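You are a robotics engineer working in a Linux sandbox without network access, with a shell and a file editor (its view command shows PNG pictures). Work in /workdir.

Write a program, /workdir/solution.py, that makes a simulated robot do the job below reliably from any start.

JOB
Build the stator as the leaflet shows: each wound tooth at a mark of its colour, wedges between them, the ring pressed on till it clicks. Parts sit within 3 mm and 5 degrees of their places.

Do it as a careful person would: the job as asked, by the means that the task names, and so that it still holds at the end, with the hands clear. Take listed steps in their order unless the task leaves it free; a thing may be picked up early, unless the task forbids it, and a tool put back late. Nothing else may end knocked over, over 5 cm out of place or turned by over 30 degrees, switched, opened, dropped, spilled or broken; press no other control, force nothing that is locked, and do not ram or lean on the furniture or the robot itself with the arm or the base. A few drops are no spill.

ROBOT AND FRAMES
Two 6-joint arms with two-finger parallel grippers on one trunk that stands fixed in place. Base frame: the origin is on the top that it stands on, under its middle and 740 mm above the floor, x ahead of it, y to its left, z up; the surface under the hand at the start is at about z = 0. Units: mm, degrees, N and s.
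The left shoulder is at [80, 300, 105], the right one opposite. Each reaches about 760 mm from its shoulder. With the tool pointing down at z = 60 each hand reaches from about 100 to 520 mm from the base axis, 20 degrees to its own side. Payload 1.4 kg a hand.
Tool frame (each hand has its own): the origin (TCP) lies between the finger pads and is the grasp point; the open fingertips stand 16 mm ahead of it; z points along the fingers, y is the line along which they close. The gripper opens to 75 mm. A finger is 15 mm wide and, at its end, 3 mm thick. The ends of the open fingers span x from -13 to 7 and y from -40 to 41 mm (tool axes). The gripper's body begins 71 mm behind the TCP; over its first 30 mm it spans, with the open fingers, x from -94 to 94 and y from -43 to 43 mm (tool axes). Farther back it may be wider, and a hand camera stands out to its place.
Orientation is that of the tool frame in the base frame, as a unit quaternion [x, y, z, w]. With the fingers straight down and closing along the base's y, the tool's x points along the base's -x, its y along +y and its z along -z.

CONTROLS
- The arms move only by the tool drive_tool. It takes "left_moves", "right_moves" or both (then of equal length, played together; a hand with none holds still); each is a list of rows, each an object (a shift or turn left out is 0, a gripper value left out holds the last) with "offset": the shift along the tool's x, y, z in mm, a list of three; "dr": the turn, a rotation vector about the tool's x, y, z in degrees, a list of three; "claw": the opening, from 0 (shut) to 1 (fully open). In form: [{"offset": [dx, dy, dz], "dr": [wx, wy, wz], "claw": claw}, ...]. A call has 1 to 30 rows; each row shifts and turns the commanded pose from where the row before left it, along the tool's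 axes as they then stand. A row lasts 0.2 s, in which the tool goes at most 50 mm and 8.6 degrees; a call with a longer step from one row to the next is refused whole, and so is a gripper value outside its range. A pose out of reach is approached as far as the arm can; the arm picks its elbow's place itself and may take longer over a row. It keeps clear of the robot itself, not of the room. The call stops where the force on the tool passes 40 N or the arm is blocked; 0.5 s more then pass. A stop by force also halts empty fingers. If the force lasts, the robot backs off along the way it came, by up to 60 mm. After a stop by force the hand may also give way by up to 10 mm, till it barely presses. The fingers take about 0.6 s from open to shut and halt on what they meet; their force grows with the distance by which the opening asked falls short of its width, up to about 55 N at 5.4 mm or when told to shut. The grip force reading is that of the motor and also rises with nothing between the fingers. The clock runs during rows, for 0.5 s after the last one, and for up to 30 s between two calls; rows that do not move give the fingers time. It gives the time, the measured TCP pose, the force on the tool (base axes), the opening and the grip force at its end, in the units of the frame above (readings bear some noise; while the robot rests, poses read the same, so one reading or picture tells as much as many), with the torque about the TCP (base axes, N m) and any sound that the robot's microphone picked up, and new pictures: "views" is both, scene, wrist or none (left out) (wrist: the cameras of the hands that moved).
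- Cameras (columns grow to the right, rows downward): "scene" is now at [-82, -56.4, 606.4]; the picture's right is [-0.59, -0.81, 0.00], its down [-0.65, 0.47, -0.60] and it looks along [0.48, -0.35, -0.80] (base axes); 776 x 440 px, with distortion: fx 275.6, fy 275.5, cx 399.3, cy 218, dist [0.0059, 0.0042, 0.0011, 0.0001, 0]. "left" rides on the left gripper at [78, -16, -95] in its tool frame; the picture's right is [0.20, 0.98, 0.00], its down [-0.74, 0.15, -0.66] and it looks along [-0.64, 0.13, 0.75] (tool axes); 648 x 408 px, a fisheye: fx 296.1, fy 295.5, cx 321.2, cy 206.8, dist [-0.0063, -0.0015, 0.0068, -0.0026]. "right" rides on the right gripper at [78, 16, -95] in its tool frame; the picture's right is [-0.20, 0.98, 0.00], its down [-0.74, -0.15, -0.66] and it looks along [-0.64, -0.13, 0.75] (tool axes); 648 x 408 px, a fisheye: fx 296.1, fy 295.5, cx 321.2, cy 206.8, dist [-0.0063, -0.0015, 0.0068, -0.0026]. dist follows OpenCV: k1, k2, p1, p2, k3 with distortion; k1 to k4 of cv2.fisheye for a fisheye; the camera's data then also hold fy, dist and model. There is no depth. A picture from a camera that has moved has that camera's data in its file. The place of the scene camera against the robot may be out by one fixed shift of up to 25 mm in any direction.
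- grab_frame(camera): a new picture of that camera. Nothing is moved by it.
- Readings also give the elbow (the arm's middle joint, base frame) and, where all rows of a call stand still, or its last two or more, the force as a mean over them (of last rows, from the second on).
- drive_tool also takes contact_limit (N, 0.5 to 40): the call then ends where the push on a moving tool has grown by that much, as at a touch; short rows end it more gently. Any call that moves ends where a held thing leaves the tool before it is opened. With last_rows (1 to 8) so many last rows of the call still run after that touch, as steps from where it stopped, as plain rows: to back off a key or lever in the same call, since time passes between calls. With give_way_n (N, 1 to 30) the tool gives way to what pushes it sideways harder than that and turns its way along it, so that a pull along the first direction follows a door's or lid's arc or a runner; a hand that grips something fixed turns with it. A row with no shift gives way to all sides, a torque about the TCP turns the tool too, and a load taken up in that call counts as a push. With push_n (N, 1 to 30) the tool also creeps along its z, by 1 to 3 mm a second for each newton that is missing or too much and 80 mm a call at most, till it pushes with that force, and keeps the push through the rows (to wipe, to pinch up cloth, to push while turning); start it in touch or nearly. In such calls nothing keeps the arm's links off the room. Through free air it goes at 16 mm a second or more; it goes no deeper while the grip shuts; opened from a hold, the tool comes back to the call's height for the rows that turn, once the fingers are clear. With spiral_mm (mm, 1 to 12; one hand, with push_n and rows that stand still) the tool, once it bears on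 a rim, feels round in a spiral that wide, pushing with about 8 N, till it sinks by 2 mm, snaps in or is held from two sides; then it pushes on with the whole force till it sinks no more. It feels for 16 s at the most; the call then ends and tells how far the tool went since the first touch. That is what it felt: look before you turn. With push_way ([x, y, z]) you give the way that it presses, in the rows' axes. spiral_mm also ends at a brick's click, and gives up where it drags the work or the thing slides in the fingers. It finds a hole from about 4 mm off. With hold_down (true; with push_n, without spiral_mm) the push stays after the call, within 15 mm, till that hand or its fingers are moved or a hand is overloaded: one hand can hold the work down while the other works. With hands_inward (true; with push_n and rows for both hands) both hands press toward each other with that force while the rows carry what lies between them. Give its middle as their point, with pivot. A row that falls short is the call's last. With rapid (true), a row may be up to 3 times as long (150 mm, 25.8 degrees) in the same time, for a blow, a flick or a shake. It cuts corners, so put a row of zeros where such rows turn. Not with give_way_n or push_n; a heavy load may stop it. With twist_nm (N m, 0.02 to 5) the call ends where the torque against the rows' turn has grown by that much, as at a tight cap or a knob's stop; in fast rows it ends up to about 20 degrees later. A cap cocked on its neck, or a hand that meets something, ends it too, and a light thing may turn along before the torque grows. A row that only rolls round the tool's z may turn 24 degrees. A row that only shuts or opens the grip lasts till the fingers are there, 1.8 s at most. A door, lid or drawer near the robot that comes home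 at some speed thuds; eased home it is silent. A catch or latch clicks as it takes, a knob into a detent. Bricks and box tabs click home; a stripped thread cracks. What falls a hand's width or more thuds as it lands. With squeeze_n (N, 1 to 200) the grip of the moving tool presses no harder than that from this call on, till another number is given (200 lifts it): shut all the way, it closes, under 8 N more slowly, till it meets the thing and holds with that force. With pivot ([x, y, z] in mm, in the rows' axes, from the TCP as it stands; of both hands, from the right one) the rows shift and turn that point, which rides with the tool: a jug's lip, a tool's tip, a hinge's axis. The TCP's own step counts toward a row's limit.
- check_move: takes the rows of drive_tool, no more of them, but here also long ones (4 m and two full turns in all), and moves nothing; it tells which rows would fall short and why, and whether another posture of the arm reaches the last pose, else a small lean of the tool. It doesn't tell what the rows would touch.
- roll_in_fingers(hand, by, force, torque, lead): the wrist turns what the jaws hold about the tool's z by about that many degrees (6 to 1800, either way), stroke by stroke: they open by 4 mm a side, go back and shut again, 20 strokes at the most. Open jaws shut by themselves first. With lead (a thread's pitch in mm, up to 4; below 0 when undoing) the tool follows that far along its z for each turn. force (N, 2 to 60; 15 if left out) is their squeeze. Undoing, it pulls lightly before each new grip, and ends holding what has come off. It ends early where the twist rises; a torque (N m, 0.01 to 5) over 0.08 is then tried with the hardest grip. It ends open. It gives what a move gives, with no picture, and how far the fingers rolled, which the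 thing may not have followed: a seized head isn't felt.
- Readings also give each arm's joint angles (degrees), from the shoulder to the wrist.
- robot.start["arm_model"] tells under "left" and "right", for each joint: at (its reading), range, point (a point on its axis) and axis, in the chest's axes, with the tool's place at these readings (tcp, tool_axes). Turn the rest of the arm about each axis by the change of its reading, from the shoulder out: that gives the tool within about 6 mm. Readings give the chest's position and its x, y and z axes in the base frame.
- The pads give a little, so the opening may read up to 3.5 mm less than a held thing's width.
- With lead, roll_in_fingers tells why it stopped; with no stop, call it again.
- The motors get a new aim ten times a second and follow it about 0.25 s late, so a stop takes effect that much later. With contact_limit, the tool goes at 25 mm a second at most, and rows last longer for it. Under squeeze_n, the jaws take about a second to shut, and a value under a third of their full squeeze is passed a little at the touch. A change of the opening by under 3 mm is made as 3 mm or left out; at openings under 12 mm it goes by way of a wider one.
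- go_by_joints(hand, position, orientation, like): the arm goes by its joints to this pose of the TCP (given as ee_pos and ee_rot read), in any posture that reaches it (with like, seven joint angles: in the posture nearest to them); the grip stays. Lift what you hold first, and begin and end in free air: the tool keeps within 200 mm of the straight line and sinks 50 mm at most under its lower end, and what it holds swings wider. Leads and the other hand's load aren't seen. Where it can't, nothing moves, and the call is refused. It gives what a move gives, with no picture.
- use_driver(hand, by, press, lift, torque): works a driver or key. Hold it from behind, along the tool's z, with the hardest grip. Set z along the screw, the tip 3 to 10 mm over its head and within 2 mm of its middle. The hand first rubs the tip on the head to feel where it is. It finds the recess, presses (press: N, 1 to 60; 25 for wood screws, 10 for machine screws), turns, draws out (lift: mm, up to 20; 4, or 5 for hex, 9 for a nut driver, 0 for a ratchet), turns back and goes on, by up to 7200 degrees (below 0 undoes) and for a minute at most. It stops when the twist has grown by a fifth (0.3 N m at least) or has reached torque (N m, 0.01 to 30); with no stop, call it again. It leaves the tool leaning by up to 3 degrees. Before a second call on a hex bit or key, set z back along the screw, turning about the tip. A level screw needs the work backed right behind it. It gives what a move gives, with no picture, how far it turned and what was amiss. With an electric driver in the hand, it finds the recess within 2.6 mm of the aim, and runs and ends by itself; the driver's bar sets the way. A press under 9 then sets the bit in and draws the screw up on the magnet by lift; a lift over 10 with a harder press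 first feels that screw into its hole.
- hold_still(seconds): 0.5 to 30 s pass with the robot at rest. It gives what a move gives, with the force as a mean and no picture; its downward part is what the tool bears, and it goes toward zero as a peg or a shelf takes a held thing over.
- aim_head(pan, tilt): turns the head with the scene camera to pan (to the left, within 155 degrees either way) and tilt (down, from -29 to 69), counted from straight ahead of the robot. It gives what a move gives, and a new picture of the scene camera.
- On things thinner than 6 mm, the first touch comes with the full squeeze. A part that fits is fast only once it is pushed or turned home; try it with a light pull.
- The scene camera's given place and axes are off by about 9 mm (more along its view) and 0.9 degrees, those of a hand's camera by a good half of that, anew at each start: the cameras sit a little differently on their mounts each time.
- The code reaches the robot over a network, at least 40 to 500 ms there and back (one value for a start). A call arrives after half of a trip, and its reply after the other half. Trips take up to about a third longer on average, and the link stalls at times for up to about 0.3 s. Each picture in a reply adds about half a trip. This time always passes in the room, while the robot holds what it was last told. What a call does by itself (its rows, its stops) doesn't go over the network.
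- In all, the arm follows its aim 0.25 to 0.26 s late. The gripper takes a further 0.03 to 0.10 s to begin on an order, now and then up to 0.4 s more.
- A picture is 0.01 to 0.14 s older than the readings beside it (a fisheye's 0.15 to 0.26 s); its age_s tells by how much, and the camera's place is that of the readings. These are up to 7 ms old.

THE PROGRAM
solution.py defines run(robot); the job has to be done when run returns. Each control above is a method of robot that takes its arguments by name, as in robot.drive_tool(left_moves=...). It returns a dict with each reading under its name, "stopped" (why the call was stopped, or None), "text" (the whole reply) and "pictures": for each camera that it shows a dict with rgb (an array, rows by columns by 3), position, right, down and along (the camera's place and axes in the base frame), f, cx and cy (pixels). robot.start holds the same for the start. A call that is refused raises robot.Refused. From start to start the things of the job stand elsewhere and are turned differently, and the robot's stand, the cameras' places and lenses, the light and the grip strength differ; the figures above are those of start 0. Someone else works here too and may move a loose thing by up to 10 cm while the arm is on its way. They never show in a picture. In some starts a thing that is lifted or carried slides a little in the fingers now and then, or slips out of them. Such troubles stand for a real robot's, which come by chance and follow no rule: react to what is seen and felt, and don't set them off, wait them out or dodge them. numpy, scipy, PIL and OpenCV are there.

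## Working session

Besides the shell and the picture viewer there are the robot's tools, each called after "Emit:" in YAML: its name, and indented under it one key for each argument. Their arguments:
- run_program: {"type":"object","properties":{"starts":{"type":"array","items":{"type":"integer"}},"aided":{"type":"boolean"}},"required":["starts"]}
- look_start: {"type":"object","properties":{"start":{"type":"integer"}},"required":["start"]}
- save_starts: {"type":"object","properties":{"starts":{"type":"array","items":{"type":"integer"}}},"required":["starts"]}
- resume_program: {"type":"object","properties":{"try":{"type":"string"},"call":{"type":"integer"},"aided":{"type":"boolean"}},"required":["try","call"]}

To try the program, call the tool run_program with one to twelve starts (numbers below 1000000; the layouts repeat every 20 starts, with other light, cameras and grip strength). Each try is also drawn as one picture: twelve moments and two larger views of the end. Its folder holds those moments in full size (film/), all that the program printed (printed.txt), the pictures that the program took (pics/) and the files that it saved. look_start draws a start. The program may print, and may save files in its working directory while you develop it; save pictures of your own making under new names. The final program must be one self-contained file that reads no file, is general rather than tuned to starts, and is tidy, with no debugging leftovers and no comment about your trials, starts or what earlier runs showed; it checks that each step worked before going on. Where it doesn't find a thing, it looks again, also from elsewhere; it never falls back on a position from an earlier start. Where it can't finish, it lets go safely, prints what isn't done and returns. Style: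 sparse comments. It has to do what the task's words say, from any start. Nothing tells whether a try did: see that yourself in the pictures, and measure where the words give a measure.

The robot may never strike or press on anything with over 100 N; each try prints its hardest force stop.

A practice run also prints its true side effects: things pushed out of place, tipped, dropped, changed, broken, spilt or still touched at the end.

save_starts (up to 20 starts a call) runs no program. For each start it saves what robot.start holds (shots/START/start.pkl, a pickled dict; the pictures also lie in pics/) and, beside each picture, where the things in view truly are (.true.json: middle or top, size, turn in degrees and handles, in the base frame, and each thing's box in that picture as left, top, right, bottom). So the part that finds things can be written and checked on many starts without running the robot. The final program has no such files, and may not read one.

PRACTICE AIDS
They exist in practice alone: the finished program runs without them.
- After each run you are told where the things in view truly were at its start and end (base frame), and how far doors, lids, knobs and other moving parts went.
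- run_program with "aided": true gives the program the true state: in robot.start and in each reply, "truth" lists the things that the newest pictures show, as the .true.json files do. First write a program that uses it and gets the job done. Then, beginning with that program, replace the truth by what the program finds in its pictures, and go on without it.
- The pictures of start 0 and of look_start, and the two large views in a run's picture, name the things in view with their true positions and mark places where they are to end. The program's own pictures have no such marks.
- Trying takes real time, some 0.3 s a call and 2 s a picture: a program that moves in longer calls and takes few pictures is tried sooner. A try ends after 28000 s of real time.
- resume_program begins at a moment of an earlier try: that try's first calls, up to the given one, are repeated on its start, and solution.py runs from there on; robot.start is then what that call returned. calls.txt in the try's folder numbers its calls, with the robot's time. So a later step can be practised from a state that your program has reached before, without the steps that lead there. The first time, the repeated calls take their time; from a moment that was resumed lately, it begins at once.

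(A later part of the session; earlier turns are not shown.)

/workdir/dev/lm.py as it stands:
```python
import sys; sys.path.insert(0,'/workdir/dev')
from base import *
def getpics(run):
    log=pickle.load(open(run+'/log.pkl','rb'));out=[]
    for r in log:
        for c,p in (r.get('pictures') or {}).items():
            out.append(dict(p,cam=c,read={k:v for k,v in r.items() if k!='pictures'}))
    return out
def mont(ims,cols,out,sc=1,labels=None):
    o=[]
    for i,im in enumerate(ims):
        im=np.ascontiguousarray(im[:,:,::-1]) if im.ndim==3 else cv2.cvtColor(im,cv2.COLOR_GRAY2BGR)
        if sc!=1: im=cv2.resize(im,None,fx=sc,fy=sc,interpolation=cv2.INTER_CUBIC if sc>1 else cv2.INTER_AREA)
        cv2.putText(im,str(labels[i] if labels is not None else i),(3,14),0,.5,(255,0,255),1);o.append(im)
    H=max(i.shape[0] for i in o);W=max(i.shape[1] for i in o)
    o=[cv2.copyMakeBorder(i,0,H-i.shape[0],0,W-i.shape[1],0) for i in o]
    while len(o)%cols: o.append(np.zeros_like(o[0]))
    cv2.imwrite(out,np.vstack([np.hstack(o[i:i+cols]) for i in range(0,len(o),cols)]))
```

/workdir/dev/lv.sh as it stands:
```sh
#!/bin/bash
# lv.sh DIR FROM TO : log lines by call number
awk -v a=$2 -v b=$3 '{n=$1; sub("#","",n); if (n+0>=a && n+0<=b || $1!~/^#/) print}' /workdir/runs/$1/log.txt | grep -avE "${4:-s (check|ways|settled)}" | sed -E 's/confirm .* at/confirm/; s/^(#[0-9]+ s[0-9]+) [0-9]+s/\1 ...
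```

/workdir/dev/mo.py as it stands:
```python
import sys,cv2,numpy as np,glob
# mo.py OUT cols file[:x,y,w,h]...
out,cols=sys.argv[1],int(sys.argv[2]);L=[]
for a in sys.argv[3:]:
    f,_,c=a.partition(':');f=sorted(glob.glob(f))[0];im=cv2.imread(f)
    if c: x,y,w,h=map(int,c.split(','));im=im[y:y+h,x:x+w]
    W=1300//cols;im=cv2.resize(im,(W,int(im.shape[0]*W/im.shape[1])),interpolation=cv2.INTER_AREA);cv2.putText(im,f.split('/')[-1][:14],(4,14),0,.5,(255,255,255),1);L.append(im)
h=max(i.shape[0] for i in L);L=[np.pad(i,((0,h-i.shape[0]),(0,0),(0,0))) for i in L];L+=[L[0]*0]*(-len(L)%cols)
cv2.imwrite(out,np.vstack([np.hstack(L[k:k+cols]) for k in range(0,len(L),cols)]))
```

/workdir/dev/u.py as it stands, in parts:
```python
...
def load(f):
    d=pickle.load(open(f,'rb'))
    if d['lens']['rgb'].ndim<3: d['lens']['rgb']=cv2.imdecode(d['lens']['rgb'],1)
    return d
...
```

View /tmp/m.png

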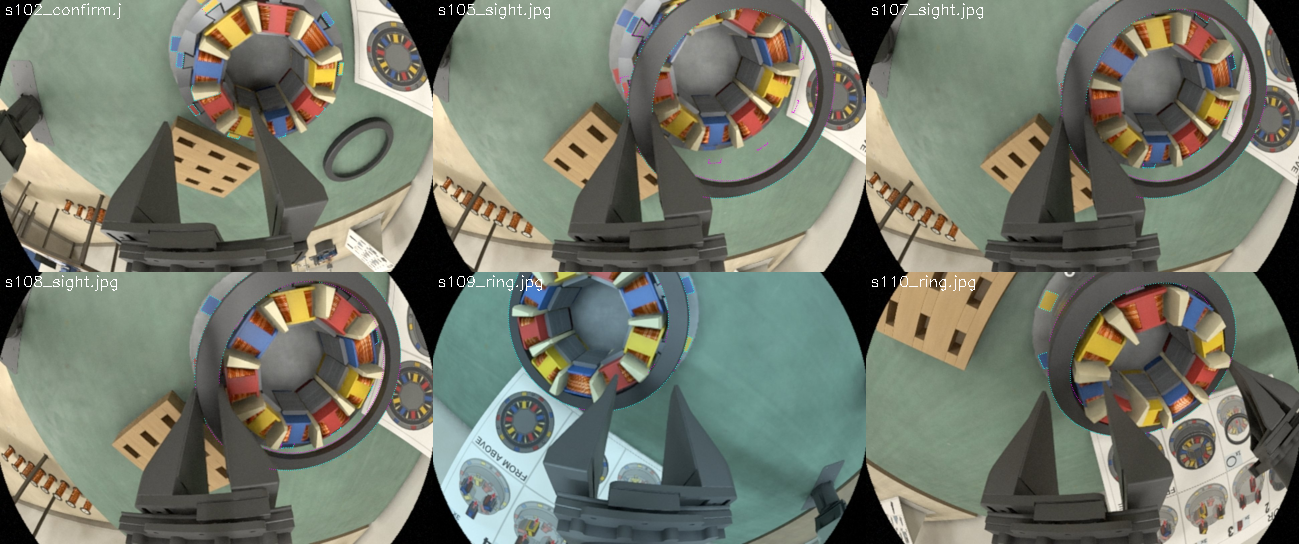

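```bash
cd /workdir; cat dev/dbg.py | head -150
```

```text
import pickle as _pk, time as _tm, traceback as _tb
np.set_printoptions(precision=1,suppress=True,linewidth=200)
_LOG=[None]
def log(o):
    if _LOG[0] is None: _LOG[0]=open('log.txt','w')
    _LOG[0].write(o+'\n');_LOG[0].flush()
class Tap:
    def __init__(s,robot):
        s._r=robot;s.start=robot.start;s.n=0;s.truth=robot.start.get('truth');s.Refused=robot.Refused;s.t=0
    def __getattr__(s,name):
        f=getattr(s._r,name)
        def g(**k):
            s.n+=1;r=f(**k);s.t=r.get('time_s',s.t)
            if r.get('pictures') and 'truth' in r: s.truth=r['truth']
            extra=[l for l in r['text'].split('\n') if not l.startswith(('left_','right_','time_s','chest','head pan','left joints','right joints','truth','stops so far')) and l.strip()]
            if extra and name in('drive_tool','hold_still'): log('   #%d %s'%(s.n,' | '.join(extra)[:300]))
            return r
        return g
_K=[0]
def keep(name,view,**data):
    lens={k:v for k,v in view.lens.items()};lens['rgb']=cv2.imencode('.png',lens['rgb'])[1]
    _pk.dump(dict(lens=lens,camera=view.camera,truth=ROB[0].truth,**data),open('v%03d_%s.pkl'%(_K[0],name),'wb'))
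def paint(view,bodies,others=(),sc=2):
    im=cv2.resize((255*(view.rgb/255.)**.75).astype(np.uint8),None,fx=sc,fy=sc,interpolation=cv2.INTER_CUBIC)
    for k,(sh,M) in enumerate(bodies):
        P,uv,n,w=view.edges(sh,M,list(others)+[b for j,b in enumerate(bodies) if j!=k],2)
        if not len(P): continue
        u=view.pixels(apply(M,P));e=((u-uv)*n).sum(1)
        for a,ww,ee in zip(u,w,e): cv2.circle(im,tuple(np.round((a+.5)*sc-.5).astype(int)),1,(0,255,255) if ww>.3 and abs(ee)<1 else (255,0,255),-1)
    return im
def snap(name,view,bodies,others=()):
    _K[0]+=1;cv2.imwrite('s%03d_%s.jpg'%(_K[0],name),paint(view,bodies,others)[:,:,::-1],[1,85])
def near(robot,M,word=''):
    L=[t for t in robot.truth or [] if word in t['name']]
    if not L: return None
    t=min(L,key=lambda t:np.linalg.norm(np.array(t['centre'][:2])-M[:2,3]));return t
def truer(rb,t):
    te=np.array([x['centre'][:2] for x in rb.truth if 'tooth' in x['name'] and abs(x['centre'][2]-42)<2])
    return np.linalg.norm(te.mean(0)-t['centre'][:2])-57.4 if len(te)==9 and 'wedge' in t['name'] else np.nan
ROB=[None];T0=_tm.time()
def f1(v): return '['+' '.join('%.1f'%x for x in np.ravel(v))+']'
def judge(job):
    T=ROB[0].truth or []
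    te=[t for t in T if 'tooth' in t['name'] and np.linalg.norm(np.array(t['centre'][:2])-job.housing[:2,3])<80]
    if len(te)<9: return 'teeth in %d'%len(te)
    P=np.array([t['centre'] for t in te]);c=P[:,:2].mean(0);an=np.arctan2(*(P[:,:2]-c).T[::-1]);y0=np.degrees(np.angle(np.exp(9j*an).mean()))/9
    o=''
    for word,off,r0,z0 in(('tooth',0,58.8,42),('wedge',20,57.4,47)):
        E=[]
        for t in T:
            if word not in t['name']: continue
            d=np.array(t['centre'][:2])-c;a=bearing(d);n=round((a-y0-off)/40)*40+y0+off
            e=apply(turn('z',-n),[*d,t['centre'][2]])-[r0,0,z0];E.append([*e,(t['yaw']-n+180)%360-180,t['tilt'] if np.isscalar(t['tilt']) else 0])
        E=np.array(E);o+=' %s min %s max %s'%(word,f1(E.min(0)),f1(E.max(0)))
    return o
def note(tag,*a):
    rb=ROB[0];o=''
    if rb is None: return
    if tag=='inspect':
        view,part,worth,M=a;o='%.2f'%worth
        if M is not None:
            o+=' %s yaw %.0f tilt %.0f up %s moved %.0f'%(f1(Part(part.kind,M).middle),bearing(M[:,0]),tilt(M),f1(M[2,:2]),np.linalg.norm(Part(part.kind,M).middle-part.middle));t=near(rb,M,part.kind.name.split()[0])
            if t and 30<tilt(M)<150: o+=' TRUE %s %s'%(f1(t['centre']),t['tilt'])
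            snap(tag,view,[(part.kind.shape,M)])
        else: snap(tag,view,[])
        if worth<.3 or 30<tilt(part.pose)<150: keep(tag,view,pose=part.pose,kind=part.kind.name,tool=view.camera)
    elif tag=='closer':
        view,part,fit,share=a;o='%.2f %.2f %s'%(share,fit.score,f1(np.r_[fit.pose[:3,3]-part.pose[:3,3],twist(fit.pose,part.pose)]));snap(tag,view,[(part.kind.shape,fit.pose)]);keep(tag,view,pose=part.pose,kind=part.kind.name,housing=part.pose)
    elif tag=='rack':
        view,part,fit,fits,shape,job=a;o='%.2f %s both %s votes %.2f'%(fit.score,f1(to_vector(job.rack)[[0,1,5]]),' '.join('%.2f/%d'%(f.score,f.count) for f in fits),job.votes);snap(tag,view,[(shape,job.rack)])
    elif tag=='plan':
        part,pick,goal,job=a;o='%s %s %s w%.0f cost %.1f roll %.0f tilt %.0f -> %s'%(part.kind.name,f1(part.middle[:2]),pick.arm.hand,pick.width,pick.cost,pick.arm.solve(pick.tool)[5],tilt(pick.tool@DOWN),'seat %.0f'%bearing(goal.pose[:,0]) if isinstance(goal,Seat) else 'table')
    elif tag=='grip':
        arm,pick=a;o='w %.1f off %s'%(arm.width,f1(to_vector(inv(pick.tool)@arm.pose)[:3]))
    elif tag=='held':
        view,arm,held,job=a;d=to_vector(inv(arm.pose@arm.hold)@held.pose);job._h='%.2f dhold %s'%(held.score,f1(d))
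        if held.score<.5 or np.abs(d).max()>6:
            snap(tag,view,[(arm.held.kind.shape,held.pose)]);keep(tag,view,held=held.pose,housing=job.housing,tool=arm.pose,hold=arm.hold,width=arm.width,kind=arm.held.kind.name,filled=[[s.filled for s in st] for st in job.steps]);o=job._h
        else: return
    elif tag=='sight':
        view,arm,housing,job=a;o='%s H %.2f dH %s'%(job._h,housing.score,f1(to_vector(inv(job.housing)@housing.pose)[:3]));snap(tag,view,[(arm.held.kind.shape,arm.pose@arm.hold),(HOUSING,housing.pose)],job.stator(housing.pose))
    elif tag=='down':
        E,=a;arm,seat=E.arm,E.seat;e=inv(E.housing@seat.pose)@arm.pose@arm.hold;d=seat.kind.mouth-apply(seat.pose@e,seat.kind.nose)[2]
        o='depth %.1f of %.1f nose %s rot %s F %s'%(d,seat.kind.mouth-E.deepest(),f1((apply(e,seat.kind.nose)-seat.kind.nose)[:2]),f1(to_vector(e)[3:]),f1(arm.reply[arm.hand+'_ft_force']))
        if getattr(E,'_o',0)==o: return
        E._o=o
    elif tag=='confirm':
        view,H,fits,b,seat,job=a;o='%.2f %s at %s'%(H.score,' '.join('%.0f'%(100*f.score) for f in fits),f1(to_vector(inv(H.pose@seat.pose)@b.pose)));snap(tag,view,[(seat.kind.shape,b.pose),(HOUSING,H.pose)],job.stator(H.pose,seat));keep(tag,view,housing=H.pose,seat=seat.pose,filled=[[s.filled for s in st] for st in job.steps])
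        save(job)
        t=near(rb,job.housing@seat.pose,seat.kind.name.split()[0])
        if t and np.linalg.norm(np.array(t['centre'][:2])-(job.housing@seat.pose)[:2,3])<22: o+=' TRUE r %.1f'%truer(rb,t)+' z %s dyaw %.0f tilt %s'%(t['centre'][2],(t['yaw']-bearing((job.housing@seat.pose)[:,0])+180)%360-180,t['tilt'])
    elif tag=='ring':
        view,H,ring,seat,job=a;o='%.2f %.2f at %s dH %s'%(H.score,ring.score,f1(to_vector(inv(H.pose@seat.pose)@ring.pose)),f1(to_vector(inv(job.housing)@H.pose)[:3]));snap(tag,view,[(RING,ring.pose),(HOUSING,H.pose)],job.stator(H.pose,seat));keep(tag,view,housing=H.pose,ring=ring.pose)
    elif tag in('survey','search'):
        job,view=a;o=' '.join('%s%s%s'%(p.kind.name[:3],f1(p.middle[:2]),'' if tilt(p.pose)<30 else 'L') for p in job.loose if p.pocket is None)+' rack %s'%(job.rack is not None and f1(job.rack[:2,3]))+(' state '+f1(job.frame.state) if tag=='survey' else '')
        snap(tag,view,job.bodies());keep(tag,view,housing=job.housing,filled=[[s.filled for s in st] for st in job.steps],pockets=job.pockets);save(job)
    elif tag=='trouble':
        t,job=a;o=str(t)+' @'+' '.join(f1(x.pose[:3,3]) for x in job.arms if not x.parked)
        for x in job.arms:
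            if not x.parked: v=x.look();snap(tag,v,[]);keep(tag,v,housing=job.housing,tool=x.pose,width=x.width,filled=[[s.filled for s in st] for st in job.steps])
    elif tag=='stiff':
        arms,r=a
        for x in arms:
            J=np.array([to_vector(shift(*-x.pose[:3,3])@x.pose_at(x.q+d/100)@inv(x.pose)@shift(*x.pose[:3,3])) for d in np.eye(6)])*100
            tau=-(np.degrees(J[:,:3])@np.array(r[x.hand+'_ft_force'])/1000+J[:,3:]@np.array(r[x.hand+'_ft_torque']))
            o+='\n      lag %s tau %s'%(f1(x.lag),np.array2string(tau,precision=2))
    elif tag=='end':
        job,=a
        if job.frame: rb.grab_frame(camera='scene');o='filled %s clicked %s t %.0f '%([sum(s.filled for s in st) for st in job.steps],job.clicked,rb.t)+judge(job)
    else: o=' '.join(f1(x) if isinstance(x,(np.ndarray,list)) and len(x) and not isinstance(x[0],str) else '%.2f'%x if isinstance(x,float) else str(x) for x in a)
    log('#%d s%d %.0fs %s %s'%(rb.n,_K[0],_tm.time()-T0,tag,o))
def save(job):
    K=TEETH+[WEDGES,RINGS]
    _pk.dump(dict(state=job.frame.state,cov=job.frame.covariance,rack=job.rack,free=np.packbits(job.free),mat=np.packbits(job.mat),heading=job.heading,leaflet=job.leaflet,votes=job.votes,pockets=job.pockets,
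      loose=[(K.index(p.kind),p.pose,p.pocket) for p in job.loose],filled=[[s.filled for s in st] for st in job.steps],
      arms=[(a.mount,a.aloft,a.parked,a.lag) for a in job.arms]),open('state_%d.pkl'%ROB[0].n,'wb'))
def restore(robot,path):
    K=TEETH+[WEDGES,RINGS];d=_pk.load(open(path,'rb'))
    st=dict(robot.start);pics={}
    for h in('left','right'): pics[h]=robot.grab_frame(camera=h)['pictures'][h]
    st['pictures']=pics;robot.start=st
    job=Job(robot);job.frame=Frame(job.arms,np.eye(4));job.frame.state,job.frame.covariance=d['state'],d['cov']
    for k,(a,v) in enumerate(zip(job.arms,d['arms'])): a.mount,a.aloft,a.parked,a.lag=v;a.aloft=a.aloft is True or a.parked;a.offsets=d['state'][6*k:6*k+6]
    job.votes=d.get('votes',0);job.rack,job.pockets=d['rack'],d['pockets'];job.prepared=True;job.leaflet=job.arms[0].leaflet=job.arms[1].leaflet=d.get('leaflet')
    job.free=d['free'] if d['free'].ndim==2 else np.unpackbits(d['free'])[:GROUND[...,0].size].reshape(GROUND.shape[:2])>0
    job.mat=np.unpackbits(d['mat'])[:GROUND[...,0].size].reshape(GROUND.shape[:2])>0 if 'mat' in d else job.free;job.heading=d.get('heading',None if job.rack is None else job.rack[:3,0])
    job.loose=[Part(K[k],M,p) for k,M,p in d['loose']]
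    for st,f in zip(job.steps,d['filled']):
        for s,x in zip(st,f): s.filled=x
    return job
_run=run
def run(robot):
    ROB[0]=Tap(robot)
    try: _run(ROB[0])
    except Exception: log(_tb.format_exc());print('crash')
```

```bash
cd /workdir/runs/051_start194; python ../../dev/mo.py /tmp/m.png 2 s107_sight.jpg:270,0,330,300 s108_sight.jpg:270,0,330,300 s109_ring.jpg:90,0,330,300 s110_ring.jpg:260,0,330,300; ls film
```

```text
00_0s.png
01_35s.png
02_65s.png
03_86s.png
04_134s.png
05_203s.png
06_290s.png
07_408s.png
08_563s.png
09_660s.png
10_774s.png
11_841s.png
```

View /tmp/m.png

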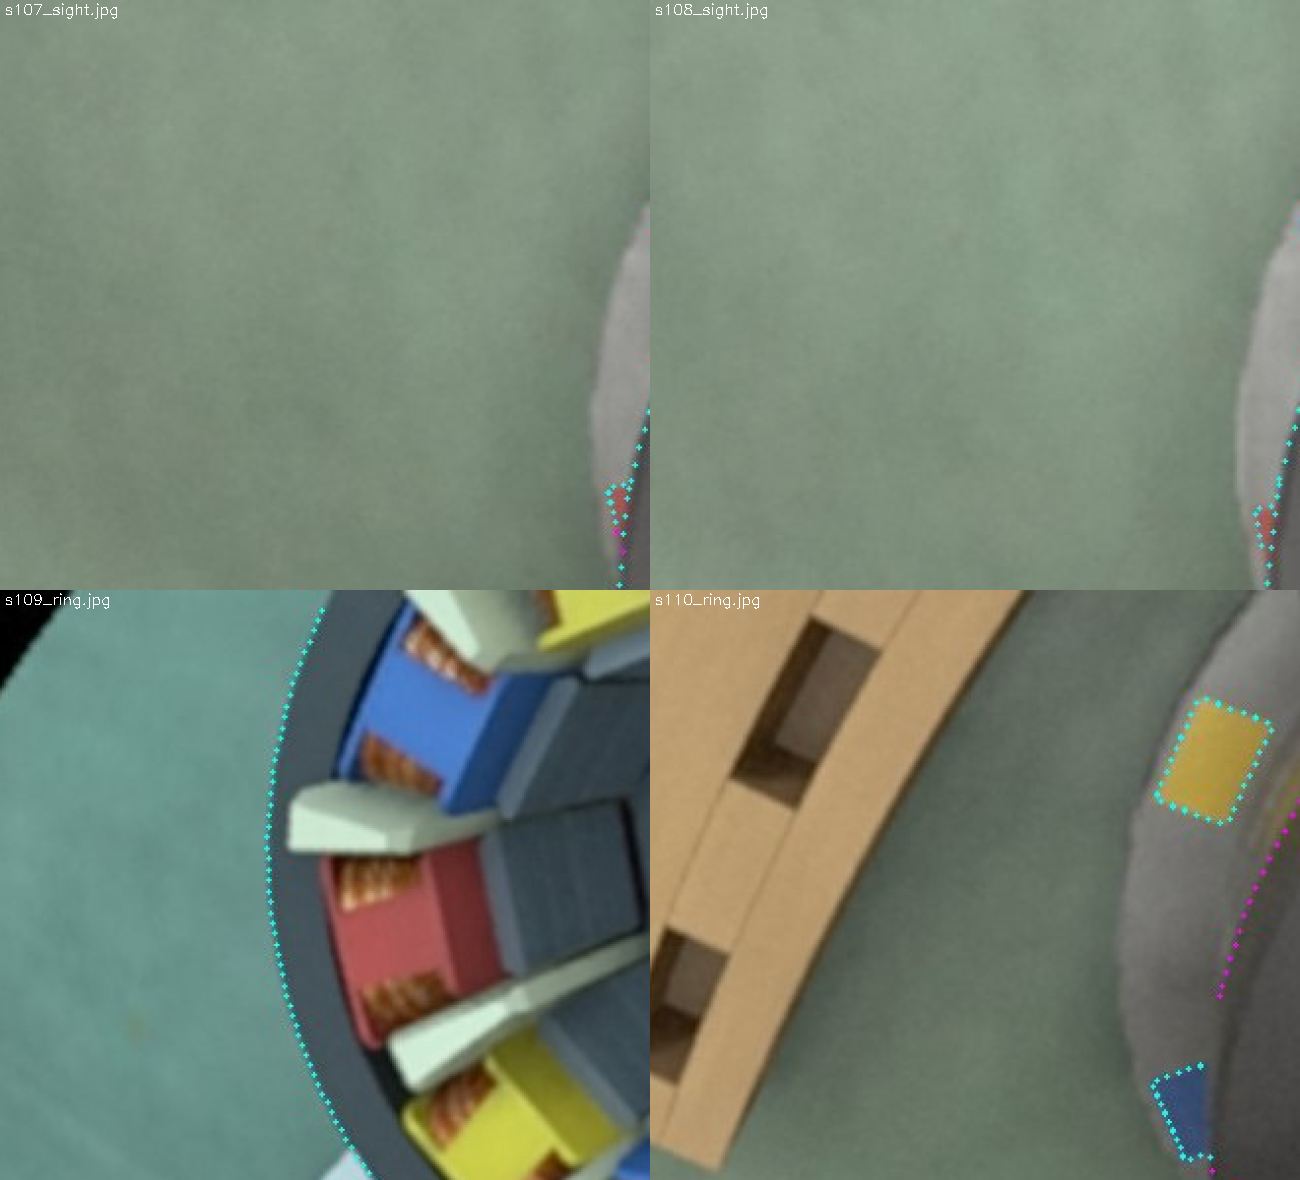

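```bash
cd /workdir/runs/051_start194; python ../../dev/mo.py /tmp/m.png 2 s102_confirm.jpg:500,0,600,480 s105_sight.jpg:560,0,600,480 s107_sight.jpg:560,20,600,520 s108_sight.jpg:560,40,600,520; python - <<'E'
import json,glob,pickle
for f in ['v102_confirm.pkl','v109_ring.pkl','v110_ring.pkl']:
    d=pickle.load(open(f,'rb'))
    print(f,[(t['centre'],t['tilt']) for t in d['truth'] if 'wedge' in t['name']]); print(d['housing'][:3,3].round(1))
E
```

```text
v102_confirm.pkl [([382.0, -169.0, 47.0], 0), ([492.0, -140.0, 47.0], 0), ([481.0, -177.0, 47.0], 0), ([380.0, -130.0, 47.0], 0), ([476.0, -103.0, 47.0], 0), ([401.0, -97.0, 47.0], 0), ([450.0, -201.0, 47.0], 0)]
[ 441.8 -156.2   -1.2]
v109_ring.pkl [([382.0, -169.0, 47.0], 0), ([482.0, -141.0, 48.0], 12), ([482.0, -179.0, 47.0], 0), ([380.0, -131.0, 47.0], 0), ([477.0, -102.0, 47.0], 0), ([400.0, -97.0, 47.0], 0), ([450.0, -202.0, 47.0], 0)]
[ 437.7 -150.6   -2.7]
v110_ring.pkl [([382.0, -169.0, 47.0], 0), ([482.0, -141.0, 48.0], 12), ([482.0, -179.0, 47.0], 0), ([380.0, -131.0, 47.0], 0), ([477.0, -102.0, 47.0], 0), ([400.0, -97.0, 47.0], 0), ([450.0, -202.0, 47.0], 0)]
[ 4.420e+02 -1.513e+02 -1.000e-01]
```

View /tmp/m.png

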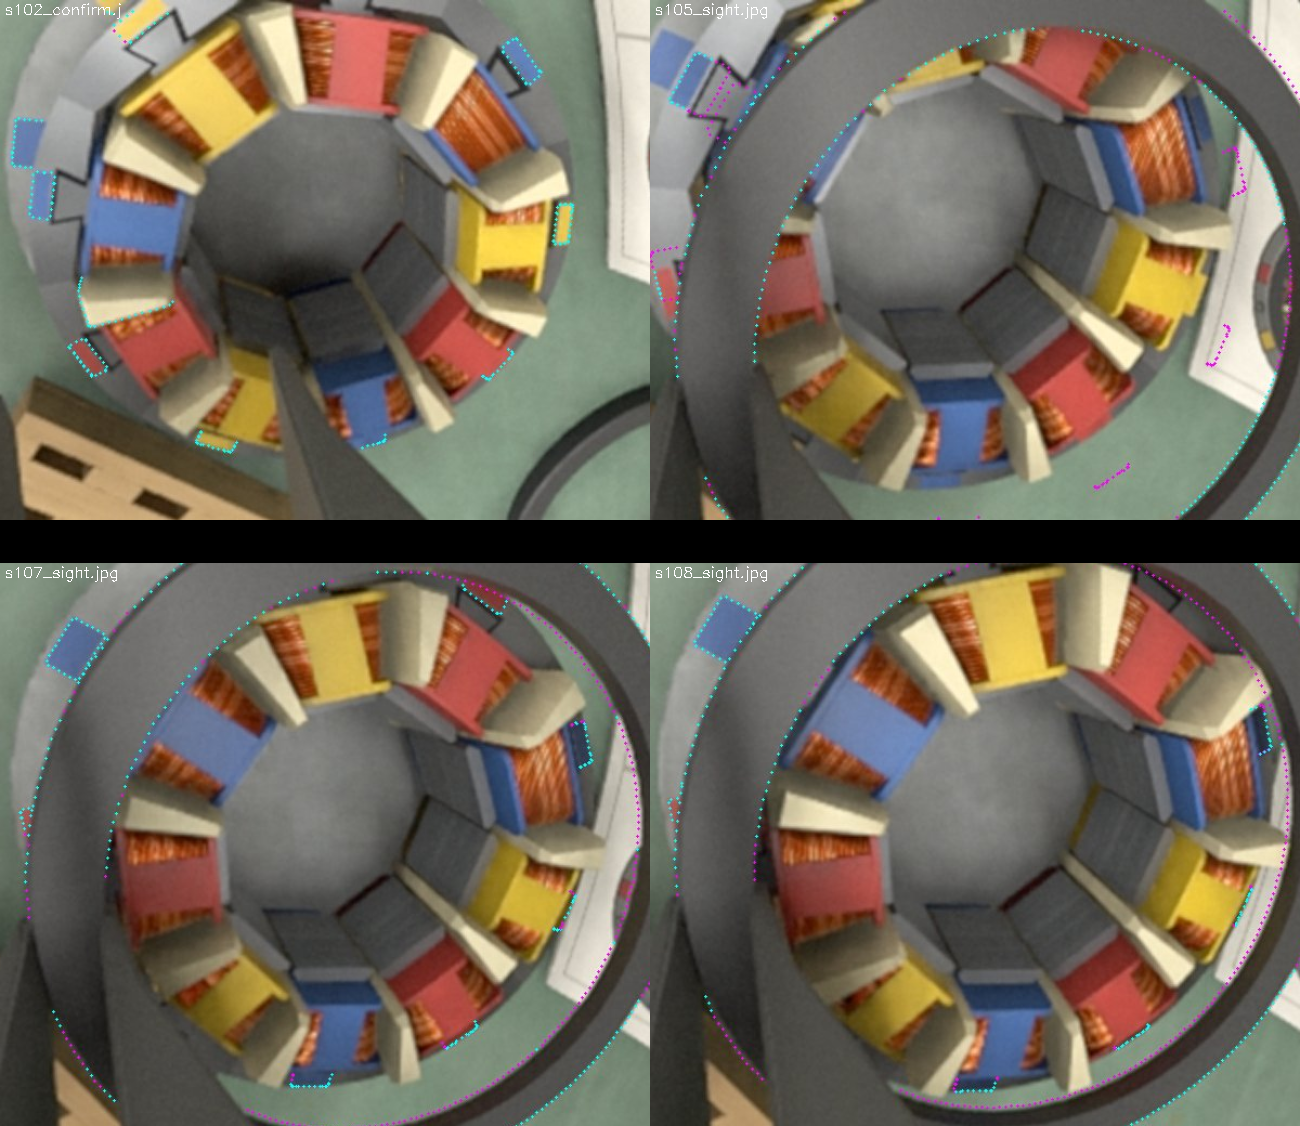

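```bash
cd /workdir; bash dev/lv.sh 051_start189 606 700 's (check|settled)|^   #' 170 | head -70; grep -a "stopped" runs/051_start186/log.txt | cut -c1-250
```

```text
#606 s83 confirm [1.0 -0.7 -0.0 0.0 0.0 0.2] TRUE r 0.7 z 47.0 dyaw -2 tilt 0
#607 s83 plan wedge [202.7 -99.5] left w8 cost 3.0 roll -39 tilt 1 -> seat 20
#609 s84 rack 0.96 [197.5 -101.0 -114.1] both 0.94/294 0.64/189 votes 1.34
#610 s84 plan wedge [197.4 -100.5] left w8 cost 3.0 roll -39 tilt 1 -> seat 20
#614 s84 grip w 8.6 off [0.4 -1.4 0.0]
#617 s84 ways 0.69210017 0.46125704
#617 s85 held 0.69 dhold [7.5 -0.8 6.1 -5.9 -2.9 -1.2]
#617 s86 sight 0.69 dhold [7.5 -0.8 6.1 -5.9 -2.9 -1.2] H 0.97 dH [3.6 0.8 -1.5]
#620 s86 ways 0.7 0.5283019
#620 s87 sight 0.70 dhold [0.1 -0.1 0.3 -0.0 -0.4 0.3] H 0.96 dH [0.5 2.8 -1.7]
#625 s87 down depth 3.2 of 44.7 nose [14.7 -1.3] rot [-0.9 0.2 -0.2] F [-0.1 1.1 10.4]
#626 s87 down depth 4.7 of 44.7 nose [2.8 -2.8] rot [-0.9 -0.6 0.4] F [-2.0 2.0 8.2]
#627 s87 down depth 10.5 of 44.7 nose [-16.2 -1.1] rot [-1.2 3.2 -0.5] F [0.3 -0.1 13.5]
#629 s87 ways 0.12954757 0.110023245
#629 s88 held 0.18 dhold [4.7 3.8 -8.0 3.5 -12.0 1.0]
#630 s89 trouble the wedge cannot be made out in the fingers @[354.5 194.4 140.4]
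#632 s89 stand [168.0 113.0] 0.00 6.77
#634 s89 ways 0.12124388 0.08290668
#634 s90 held 0.19 dhold [4.4 3.8 -8.3 4.5 -12.2 2.3]
#640 s91 survey wed[165.7 117.6]L rin[432.2 -147.2] wed[179.3 -6.9] rack [193.1 -90.9]
#642 s91 plan wedge [179.3 -6.9] left w8 cost 5.0 roll 38 tilt 10 -> seat 60
#644 s92 inspect -1.00
#650 s92 plan wedge [165.7 117.6] left w8 cost 41.5 roll 90 tilt 37 -> seat -20
#652 s93 inspect 0.77 [175.6 102.9 10.1] yaw 128 tilt 90 up [-1.0 0.0] moved 18 TRUE [168.0 107.0 12.0] 90
#655 s93 plan wedge [175.6 102.9] left w8 cost 53.4 roll 85 tilt 36 -> seat -20
#657 s94 inspect 0.70 [179.0 106.4 12.9] yaw -38 tilt 89 up [-1.0 -0.0] moved 6 TRUE [168.0 107.0 12.0] 90
#661 s94 plan wedge [179.0 106.4] left w8 cost 42.3 roll 85 tilt 38 -> seat -20
#663 s95 closer 0.71 0.61 [5.7 4.7 2.0 2.7]
#666 s95 grip w 8.8 off [-4.5 5.3 0.9]
#669 s95 ways 0.62463987 0.57781225
#669 s96 sight 0.62 dhold [0.7 -4.9 -0.6 1.1 0.3 -1.9] H 0.60 dH [1.8 1.1 -0.6]
#676 s96 ways 0.6384752 0.8001796
#676 s97 held 0.80 dhold [-0.1 2.4 9.1 4.8 0.1 177.7]
#676 s98 sight 0.80 dhold [-0.1 2.4 9.1 4.8 0.1 177.7] H 0.54 dH [0.3 1.0 -0.7]
#684 s98 down depth 10.2 of 21.2 nose [-1.3 -1.6] rot [-19.0 -22.1 0.3] F [3.3 -0.5 0.3]
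#685 s98 down depth 19.4 of 21.2 nose [0.1 -2.0] rot [-18.4 -20.7 0.9] F [-0.9 -1.7 -1.1]
#686 s98 down depth 20.2 of 21.2 nose [-1.5 -2.9] rot [-18.4 -20.6 0.5] F [-0.7 -0.3 1.5]
#689 s98 jump [-0.8 34.8 79.0 85.1 -36.1 28.6] [-0.1 -0.1 0.2 0.1 0.0 0.0]
#691 s99 confirm [-2.8 1.4 -0.0 -0.1 -0.0 -1.3] TRUE r -10.1 z 102.0 dyaw 0 tilt 24
#695 s99 down depth 20.7 of 21.2 nose [-1.6 -3.6] rot [-18.9 -21.1 0.9] F [-1.5 -1.1 0.4]
#695 s99 regrip 8.60 20.68
   #231 the left tool went since the first touch: [3.7, 0.7, -8.5] | stopped in row 3 (left hand): it sank and bears again, or is held from two sides; the commanded pose is now the measured one
   #241 the left tool went since the first touch: [4.4, 0.5, -6.8] | stopped in row 3 (left hand): it sank and bears again, or is held from two sides; the commanded pose is now the measured one
   #254 the left tool went since the first touch: [4.0, 0.1, -16.3] | stopped in row 3 (left hand): the force on the tool passed its limit at 40 N (the readings are from after the stop); the commanded pose is now the measured one
   #264 the left tool went since the first touch: [3.8, 0.0, -14.2] | stopped in row 3 (left hand): it sank and bears again, or is held from two sides; the commanded pose is now the measured one
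   #361 the left tool went since the first touch: [2.7, 24.2, -53.0] | stopped in row 3 (left hand): it sank and bears again, or is held from two sides; the commanded pose is now the measured one
```

```bash
cd /workdir/runs/051_start189; python ../../dev/mo.py /tmp/m.png 3 s086_sight.jpg:380,100,560,520 s087_sight.jpg:380,100,560,520 s088_held.jpg:380,100,560,520 s096_sight.jpg:380,100,560,520 s098_sight.jpg:380,100,560,520 s099_confirm.jpg:380,0,560,520; cd /workdir;  bash dev/lv.sh 051_start186 222 268 's (check|settled)' 170 | head -40;  bash dev/lv.sh 051_start186 350 380 's (check)' 170 | head -40
```

```text
#227 s37 sight 0.71 dhold [-1.0 2.1 -0.7 0.0 -0.1 2.5] H 0.92 dH [-1.4 -1.1 2.4]
#230 s37 down depth 2.8 of 17.8 nose [-0.1 -0.2] rot [0.7 -0.6 -0.1] F [1.4 -3.0 2.7]
   #231 the left tool went since the first touch: [3.7, 0.7, -8.5] | stopped in row 3 (left hand): it sank and bears again, or is held from two sides; the commanded pose 
#231 s37 down depth 11.4 of 17.8 nose [-2.3 5.0] rot [2.5 -1.4 0.5] F [-0.1 -0.3 -0.7]
#233 s38 sight 0.85 dhold [0.1 -0.6 0.3 -0.2 0.0 -0.3] H 0.95 dH [-0.9 -1.5 2.0]
#237 s39 sight 0.80 dhold [-0.2 0.7 -0.1 0.3 -0.0 0.5] H 0.95 dH [-1.6 -1.2 3.0]
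#240 s39 down depth 3.4 of 17.6 nose [-2.1 1.4] rot [0.9 -0.3 0.3] F [1.7 -3.7 3.5]
   #241 the left tool went since the first touch: [4.4, 0.5, -6.8] | stopped in row 3 (left hand): it sank and bears again, or is held from two sides; the commanded pose 
#241 s39 down depth 10.4 of 17.6 nose [-3.2 6.3] rot [2.5 -0.9 0.3] F [-0.6 0.1 -1.0]
#243 s40 sight 0.85 dhold [0.4 -1.7 0.3 -1.0 -0.1 -0.8] H 0.94 dH [-1.5 -1.4 1.8]
#248 s41 sight 0.82 dhold [-0.2 0.9 0.1 0.6 0.1 0.4] H 0.96 dH [-1.6 -0.5 1.9]
#253 s41 down depth 2.2 of 17.2 nose [-1.7 2.8] rot [1.3 -0.2 0.1] F [1.6 -2.4 3.1]
   #254 the left tool went since the first touch: [4.0, 0.1, -16.3] | stopped in row 3 (left hand): the force on the tool passed its limit at 40 N (the readings are from 
#254 s41 down depth 18.8 of 17.2 nose [-2.6 6.0] rot [1.4 0.1 0.0] F [0.2 -0.5 1.6]
#256 s42 sight 0.82 dhold [0.2 -1.0 0.3 -0.7 -0.0 -0.4] H 0.94 dH [-1.3 -1.6 2.1]
#262 s43 sight 0.80 dhold [-0.3 0.9 0.2 0.3 0.0 0.7] H 0.95 dH [-1.4 -1.1 2.0]
#263 s43 down depth 3.3 of 16.7 nose [-1.9 3.1] rot [0.6 -0.2 0.3] F [-2.0 0.3 3.4]
   #264 the left tool went since the first touch: [3.8, 0.0, -14.2] | stopped in row 3 (left hand): it sank and bears again, or is held from two sides; the commanded pose
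#264 s43 down depth 17.0 of 16.7 nose [-2.8 6.0] rot [0.6 0.2 0.4] F [0.9 0.2 -0.8]
#266 s44 sight 0.75 dhold [-0.2 0.7 0.0 0.6 0.0 0.5] H 0.89 dH [-1.2 -0.4 4.7]
#354 s53 settled 5 [2.1 -1.9 4.7] [-0.8 0.6 4.7]
#355 s54 sight 0.79 dhold [-0.1 0.3 0.0 0.4 0.1 0.1] H 0.87 dH [0.8 -1.1 1.0]
#359 s54 settled 4 [1.2 -3.5 4.7] [0.6 -2.9 10.8]
#360 s54 down depth -10.0 of 12.9 nose [3.5 2.2] rot [2.4 -1.8 -0.0] F [-0.9 -0.5 16.0]
   #361 the left tool went since the first touch: [2.7, 24.2, -53.0] | stopped in row 3 (left hand): it sank and bears again, or is held from two sides; the commanded pos
#361 s54 down depth 40.9 of 12.9 nose [-22.7 0.4] rot [3.0 3.4 1.2] F [1.7 -0.1 0.6]
#363 s55 sight 0.82 dhold [0.2 -0.7 -0.5 -1.3 -0.4 0.5] H 0.86 dH [-0.3 -1.6 2.0]
#365 s55 settled 2 [0.9 0.0 1.7] [1.4 -3.2 -2.1]
#366 s55 settled 0 [-0.3 -1.4 1.5] [2.8 -4.3 -0.6]
#367 s56 sight 0.80 dhold [-0.4 0.8 2.7 -0.3 -0.0 1.0] H 0.93 dH [-1.0 -1.2 3.3]
#372 s56 settled 5 [0.1 -0.6 2.1] [-1.8 2.9 -4.8]
#373 s56 down depth 9.7 of 10.8 nose [-0.2 2.1] rot [0.6 0.1 -0.1] F [-0.2 1.0 -3.1]
#376 s57 confirm [-0.2 0.4 -0.6 0.4 -0.2 2.7] TRUE r nan z 42.0 dyaw 3 tilt 0
#378 s57 plan wedge [230.8 -159.4] right w25 cost 0.0 roll -21 tilt 1 -> seat 180
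#380 s58 rack 0.90 [201.7 -218.6 -77.7] both 0.88/594 0.59/403 votes 0.30
```

View /tmp/m.png

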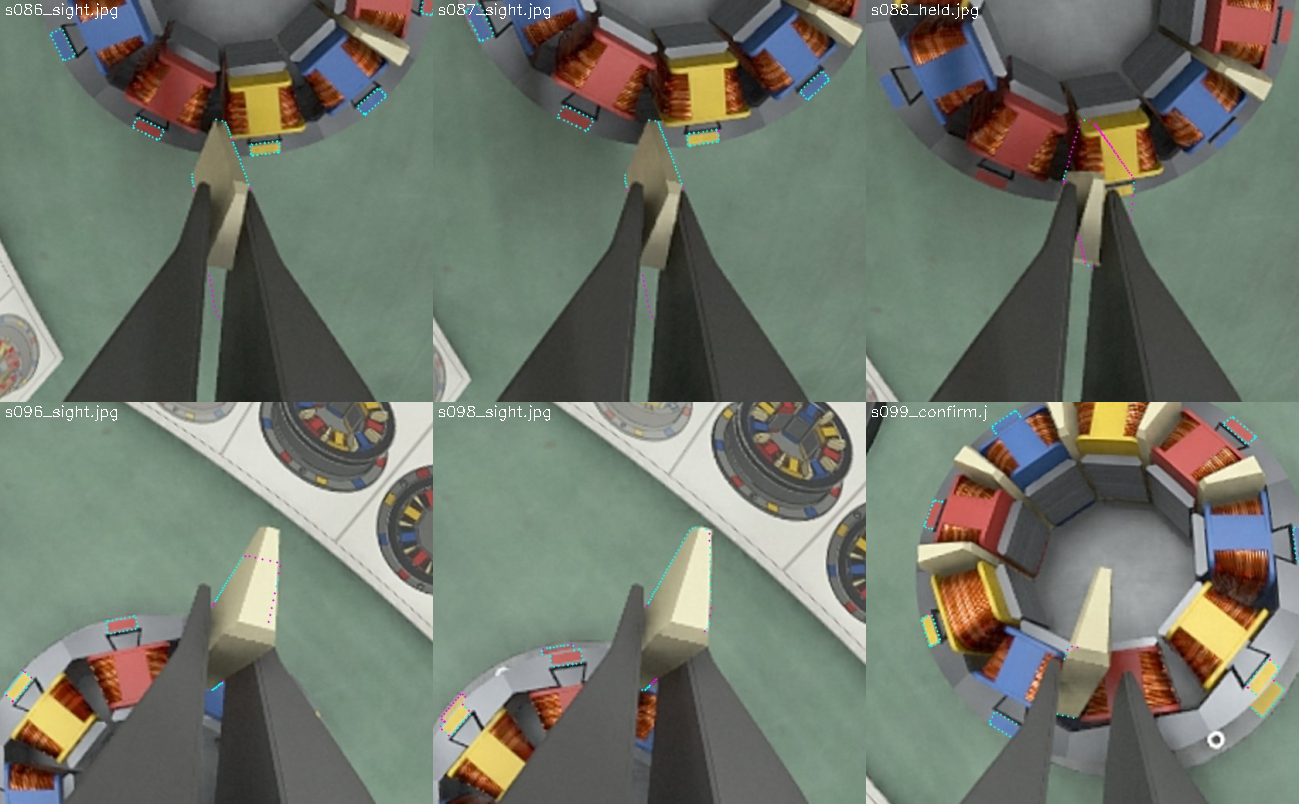

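```bash
cd /workdir; cat src/c_vision.py; cat dev/u.py | head -40
```

```text
# ---------------------------------------------------------------- pictures

def camera_pose(picture):
    M = shift(*picture['position'])
    u, _, v = np.linalg.svd(np.array([picture[axis] for axis in ('right', 'down', 'along')]).T)
    M[:3, :3] = u @ v
    return M


def ramp(x, width):
    return np.float32(np.clip(0.5 + x / width, 0, 1))


def sample(image, uv):
    uv = np.float32(uv)
    return cv2.remap(image, uv[..., 0].copy(), uv[..., 1].copy(), cv2.INTER_LINEAR)


class View:
    """A picture, its camera's pose, and for each material a map of where it shows."""

    def __init__(self, picture, camera, blockers=()):
        self.lens, self.camera, self.blockers = picture, camera, list(blockers)
        self.rgb = np.float32(picture['rgb'])
        smooth = cv2.GaussianBlur(self.rgb, (0, 0), 0.7)
        log, value = np.log(smooth + 6), smooth.max(2)
        a, b = log[..., 0] - log[..., 1], log[..., 2] - log[..., 1]
        green = (a < -0.08) & (a > -0.45) & (b < -0.03) & (b > -0.45) & (value > 40)
        if green.sum() > 500:  # the mat tells the colour cast
            a, b = a - np.median(a[green]) - 0.18, b - np.median(b[green]) - 0.16
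        lit = ramp(value - 22, 14)
        self.maps = {
            RED: ramp(a - 0.45, 0.25) * ramp(b + 0.08 + 0.3 * a, 0.2) * lit,
            YELLOW: ramp(-b - 0.62, 0.3) * ramp(0.05 - a - 0.3 * b, 0.2) * lit,
            BLUE: ramp(b - a - 0.4, 0.3) * ramp(b - 0.12, 0.15) * lit,
            COPPER: ramp(a - 0.3, 0.2) * ramp(-b - 0.08 - 0.3 * a, 0.2) * ramp(a + 0.3 * b - 0.05, 0.2),
            CREAM: (ramp(-b - 0.15, 0.1) * ramp(b + 0.62, 0.2) * ramp(a + 0.07, 0.08) * ramp(0.18 - a, 0.1)
                    * ramp(value - 55, 30)),
            WOOD: ramp(a - 0.18, 0.1) * ramp(0.6 - a, 0.2) * ramp(-b - 0.2, 0.1),
            MAT: ramp(-a - 0.09, 0.1) * ramp(-b - 0.06, 0.1) * lit,
            STEEL: ramp(0.14 - np.hypot(a, b), 0.12)}
        self.maps[DARK] = self.maps[STEEL] * ramp(125 - value, 50)

    def project(self, points):
        """Pixels of points in the camera's frame."""
        k, (x, y, z) = self.lens['dist'], np.moveaxis(points, -1, 0)
        if self.lens['model'] == 'fisheye':
            r = np.hypot(x, y) + 1e-9
            t = np.arctan2(r, z)
            scale = t * np.polyval([*k[::-1], 1], t * t) / r
            u, v = x * scale, y * scale
        else:
            x, y = x / np.maximum(z, 1e-6), y / np.maximum(z, 1e-6)
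            r2 = x * x + y * y
            scale = np.polyval([k[4], k[1], k[0], 1], r2)
            u = x * scale + 2 * k[2] * x * y + k[3] * (r2 + 2 * x * x)
            v = y * scale + 2 * k[3] * x * y + k[2] * (r2 + 2 * y * y)
        return np.stack([self.lens['f'] * u + self.lens['cx'], self.lens['fy'] * v + self.lens['cy']], -1)

    def pixels(self, points):
        return self.project(apply(inv(self.camera), points))

    def inside(self, uv, margin=4):
        height, width = self.rgb.shape[:2]
        u, v = uv[..., 0], uv[..., 1]
        ok = (u > margin) & (u < width - 1 - margin) & (v > margin) & (v < height - 1 - margin)
        if self.lens['model'] == 'fisheye':
            ok &= np.hypot(u - self.lens['cx'], v - self.lens['cy']) < 315 - margin
        return ok

    def overhead(self, points, z, image):
        """An image as it looks from above, at the ground points, if all it shows lay at height z."""
        uv = self.pixels(np.dstack([points, np.full(points.shape[:2], z)]))
        return sample(image, np.where(self.inside(uv, 0)[..., None], uv, -9))

    def bodies(self, others):
        return [(shape, inv(self.camera) @ M) for shape, M in others] + self.blockers

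    def outline(self, shape, M, others):
        """The shape's visible edge points that border a key material, with the materials on both sides."""
        M = inv(self.camera) @ M
        points, bodies = apply(M, shape.points), [(shape, M)] + self.bodies(others)
        distance, rays = np.linalg.norm(points, axis=1), unit(points)
        across = np.cross(rays, shape.tangents @ M[:3, :3].T)
        i = np.flatnonzero(self.inside(self.project(points)) & (np.linalg.norm(across, axis=1) > 0.25))
        across = unit(across)

        def beside(px):
            pairs = np.vstack([rays[i] + across[i] * side * px / self.lens['f'] for side in (-1, 1)])
            return (x.reshape(2, -1) for x in cast(unit(pairs), bodies))

        depth, near = beside(0.15)
        key = np.isin(near, shape.keys) & (np.abs(depth - distance[i]) < 1)
        ok = (near[0] != near[1]) & key.any(0) & (depth.min(0) > distance[i] - 1) & (near != HAND).all(0)
        i, near, key = i[ok], near[:, ok], key[:, ok]
        _, far = beside(2)
        ok = ((far == near) | (~key & (far != near[::-1]) & (far != HAND))).all(0)
        i, near, first = i[ok], near[:, ok], key[0, ok]
        outward = across[i] * np.where(first, 1, -1)[:, None] @ M[:3, :3]
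        return i, outward, np.where(first, near[0], near[1]), np.where(first, near[1], near[0])

    def edges(self, shape, M, others, reach):
        """For each outline point: the edge found within reach pixels, its normal and a weight."""
        i, outward, inner, outer = self.outline(shape, M, others)
        if not len(i):
            return np.zeros((0, 3)), np.zeros((0, 2)), np.zeros((0, 2)), np.zeros(0)
        points = shape.points[i]
        uv = self.pixels(apply(M, points))
        along = unit(self.pixels(apply(M, points + 0.1 * shape.tangents[i])) - uv)
        normal = along[:, ::-1] * [1, -1]
        normal *= np.sign(((self.pixels(apply(M, points + 0.1 * outward)) - uv) * normal).sum(1))[:, None]
        steps = np.arange(-2 * reach - 7, 2 * reach + 8) / 2
        lines = uv[:, None] + steps[:, None] * normal[:, None]

        def profile(image, k):
            return sum(sample(image, lines[k] + side * along[k, None]) for side in (-1, 0, 1)) / 3

        def fall(materials):
            values = np.zeros(lines.shape[:2], np.float32)
            for material in set(materials) & set(self.maps):
                values[materials == material] = profile(self.maps[material], materials == material)
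            return cv2.filter2D(values, -1, np.float32([[1, 1, 1, 0.5, 0, -0.5, -1, -1, -1]]) / 3.5)

        step, rows = fall(inner), np.arange(len(i))
        merit = step * (1 - 0.5 * fall(np.where(outer == NONE, MAT, outer))) * np.exp(-0.35 * (steps / reach) ** 2)
        j = merit[:, 7:-7].argmax(1) + 7
        weight = np.clip(2.5 * step[rows, j] - 0.4, 0, 1) * self.inside(lines[rows, j], 2)
        colours = profile(self.rgb, rows)[rows[:, None], j[:, None] + np.arange(-6, 7)]
        level = (colours * (colours[:, 1:4].mean(1) - colours[:, -4:-1].mean(1))[:, None]).sum(2)
        slope = level[:, :-2] - level[:, 2:]
        k = slope[:, 1:-1].argmax(1) + 1
        a, b, c = slope[rows, k - 1], slope[rows, k], slope[rows, k + 1]
        found = steps[j] + (k - 5 + np.clip(0.5 * (a - c) / np.minimum(a - 2 * b + c, -1e-6), -0.5, 0.5)) / 2
        return points, uv + found[:, None] * normal, normal, weight


class Fit:
    """The pose that lays a shape's outline on the edges in one or more views.

    sights: pairs of view and shape; spread: how far the guess may be off, in the shape's axes.
    """

    def __init__(self, sights, guess, spread, others=(), reaches=(8, 5, 3, 2)):
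        prior = np.diag(1 / np.square(spread, dtype=float))
        self.pose, self.score, self.count, self.information = guess, 0, 0, prior
        for reach in reaches:
            found = [(view, *view.edges(shape, self.pose, others, reach)) for view, shape in sights]
            weight = np.concatenate([edge[-1] for edge in found])
            if len(weight) < 8:
                return
            points = np.vstack([edge[1] for edge in found])
            for k in range(1, 5):
                error = self.errors(found, self.pose)
                pull = np.stack([self.errors(found, self.pose @ shift(*d / 100)) - error for d in np.eye(3)], 1) * 100
                J, scale = np.c_[pull, np.radians(np.cross(points, pull))], max(0.5, 0.6 * reach / k)
                w = weight / (1 + (error / scale) ** 2) / max(1, scale) ** 2
                self.information = J.T @ (J * w[:, None]) + prior
                step = np.linalg.solve(self.information, J.T @ (w * error) + prior @ to_vector(inv(guess) @ self.pose))
                self.pose = self.pose @ from_vector(-step)
        self.count = (weight * (np.abs(self.errors(found, self.pose)) < 1)).sum()
        self.score = self.count / len(weight)

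    @staticmethod
    def errors(found, M):
        return np.concatenate([((view.pixels(apply(M, points)) - uv) * normal).sum(1)
                               for view, points, uv, normal, _ in found])
import sys,glob,pickle,json,time,os
sys.path.insert(0,'/workdir/dev')
import sol
sol.note=lambda *a:None
from sol import *
from lm import mont
np.set_printoptions(precision=2,suppress=True,linewidth=200)
def shot(s): return pickle.load(open(f'/workdir/shots/{s}/start.pkl','rb'))
def last(k=1): return sorted(glob.glob('/workdir/runs/*'))[-k]
def load(f):
    d=pickle.load(open(f,'rb'))
    if d['lens']['rgb'].ndim<3: d['lens']['rgb']=cv2.imdecode(d['lens']['rgb'],1)
    return d
def crop(v,P,r=60,out=600,g=.7):
    u=v.pixels(P);A=np.float32([[2*r/out,0,u[0]-r],[0,2*r/out,u[1]-r]])
    im=cv2.warpAffine(v.rgb,A,(out,out),flags=cv2.INTER_CUBIC+cv2.WARP_INVERSE_MAP)
    return (255*np.clip(im/255,0,1)**g).astype(np.uint8),lambda Q:(v.pixels(Q)-u+r)*out/2/r
```

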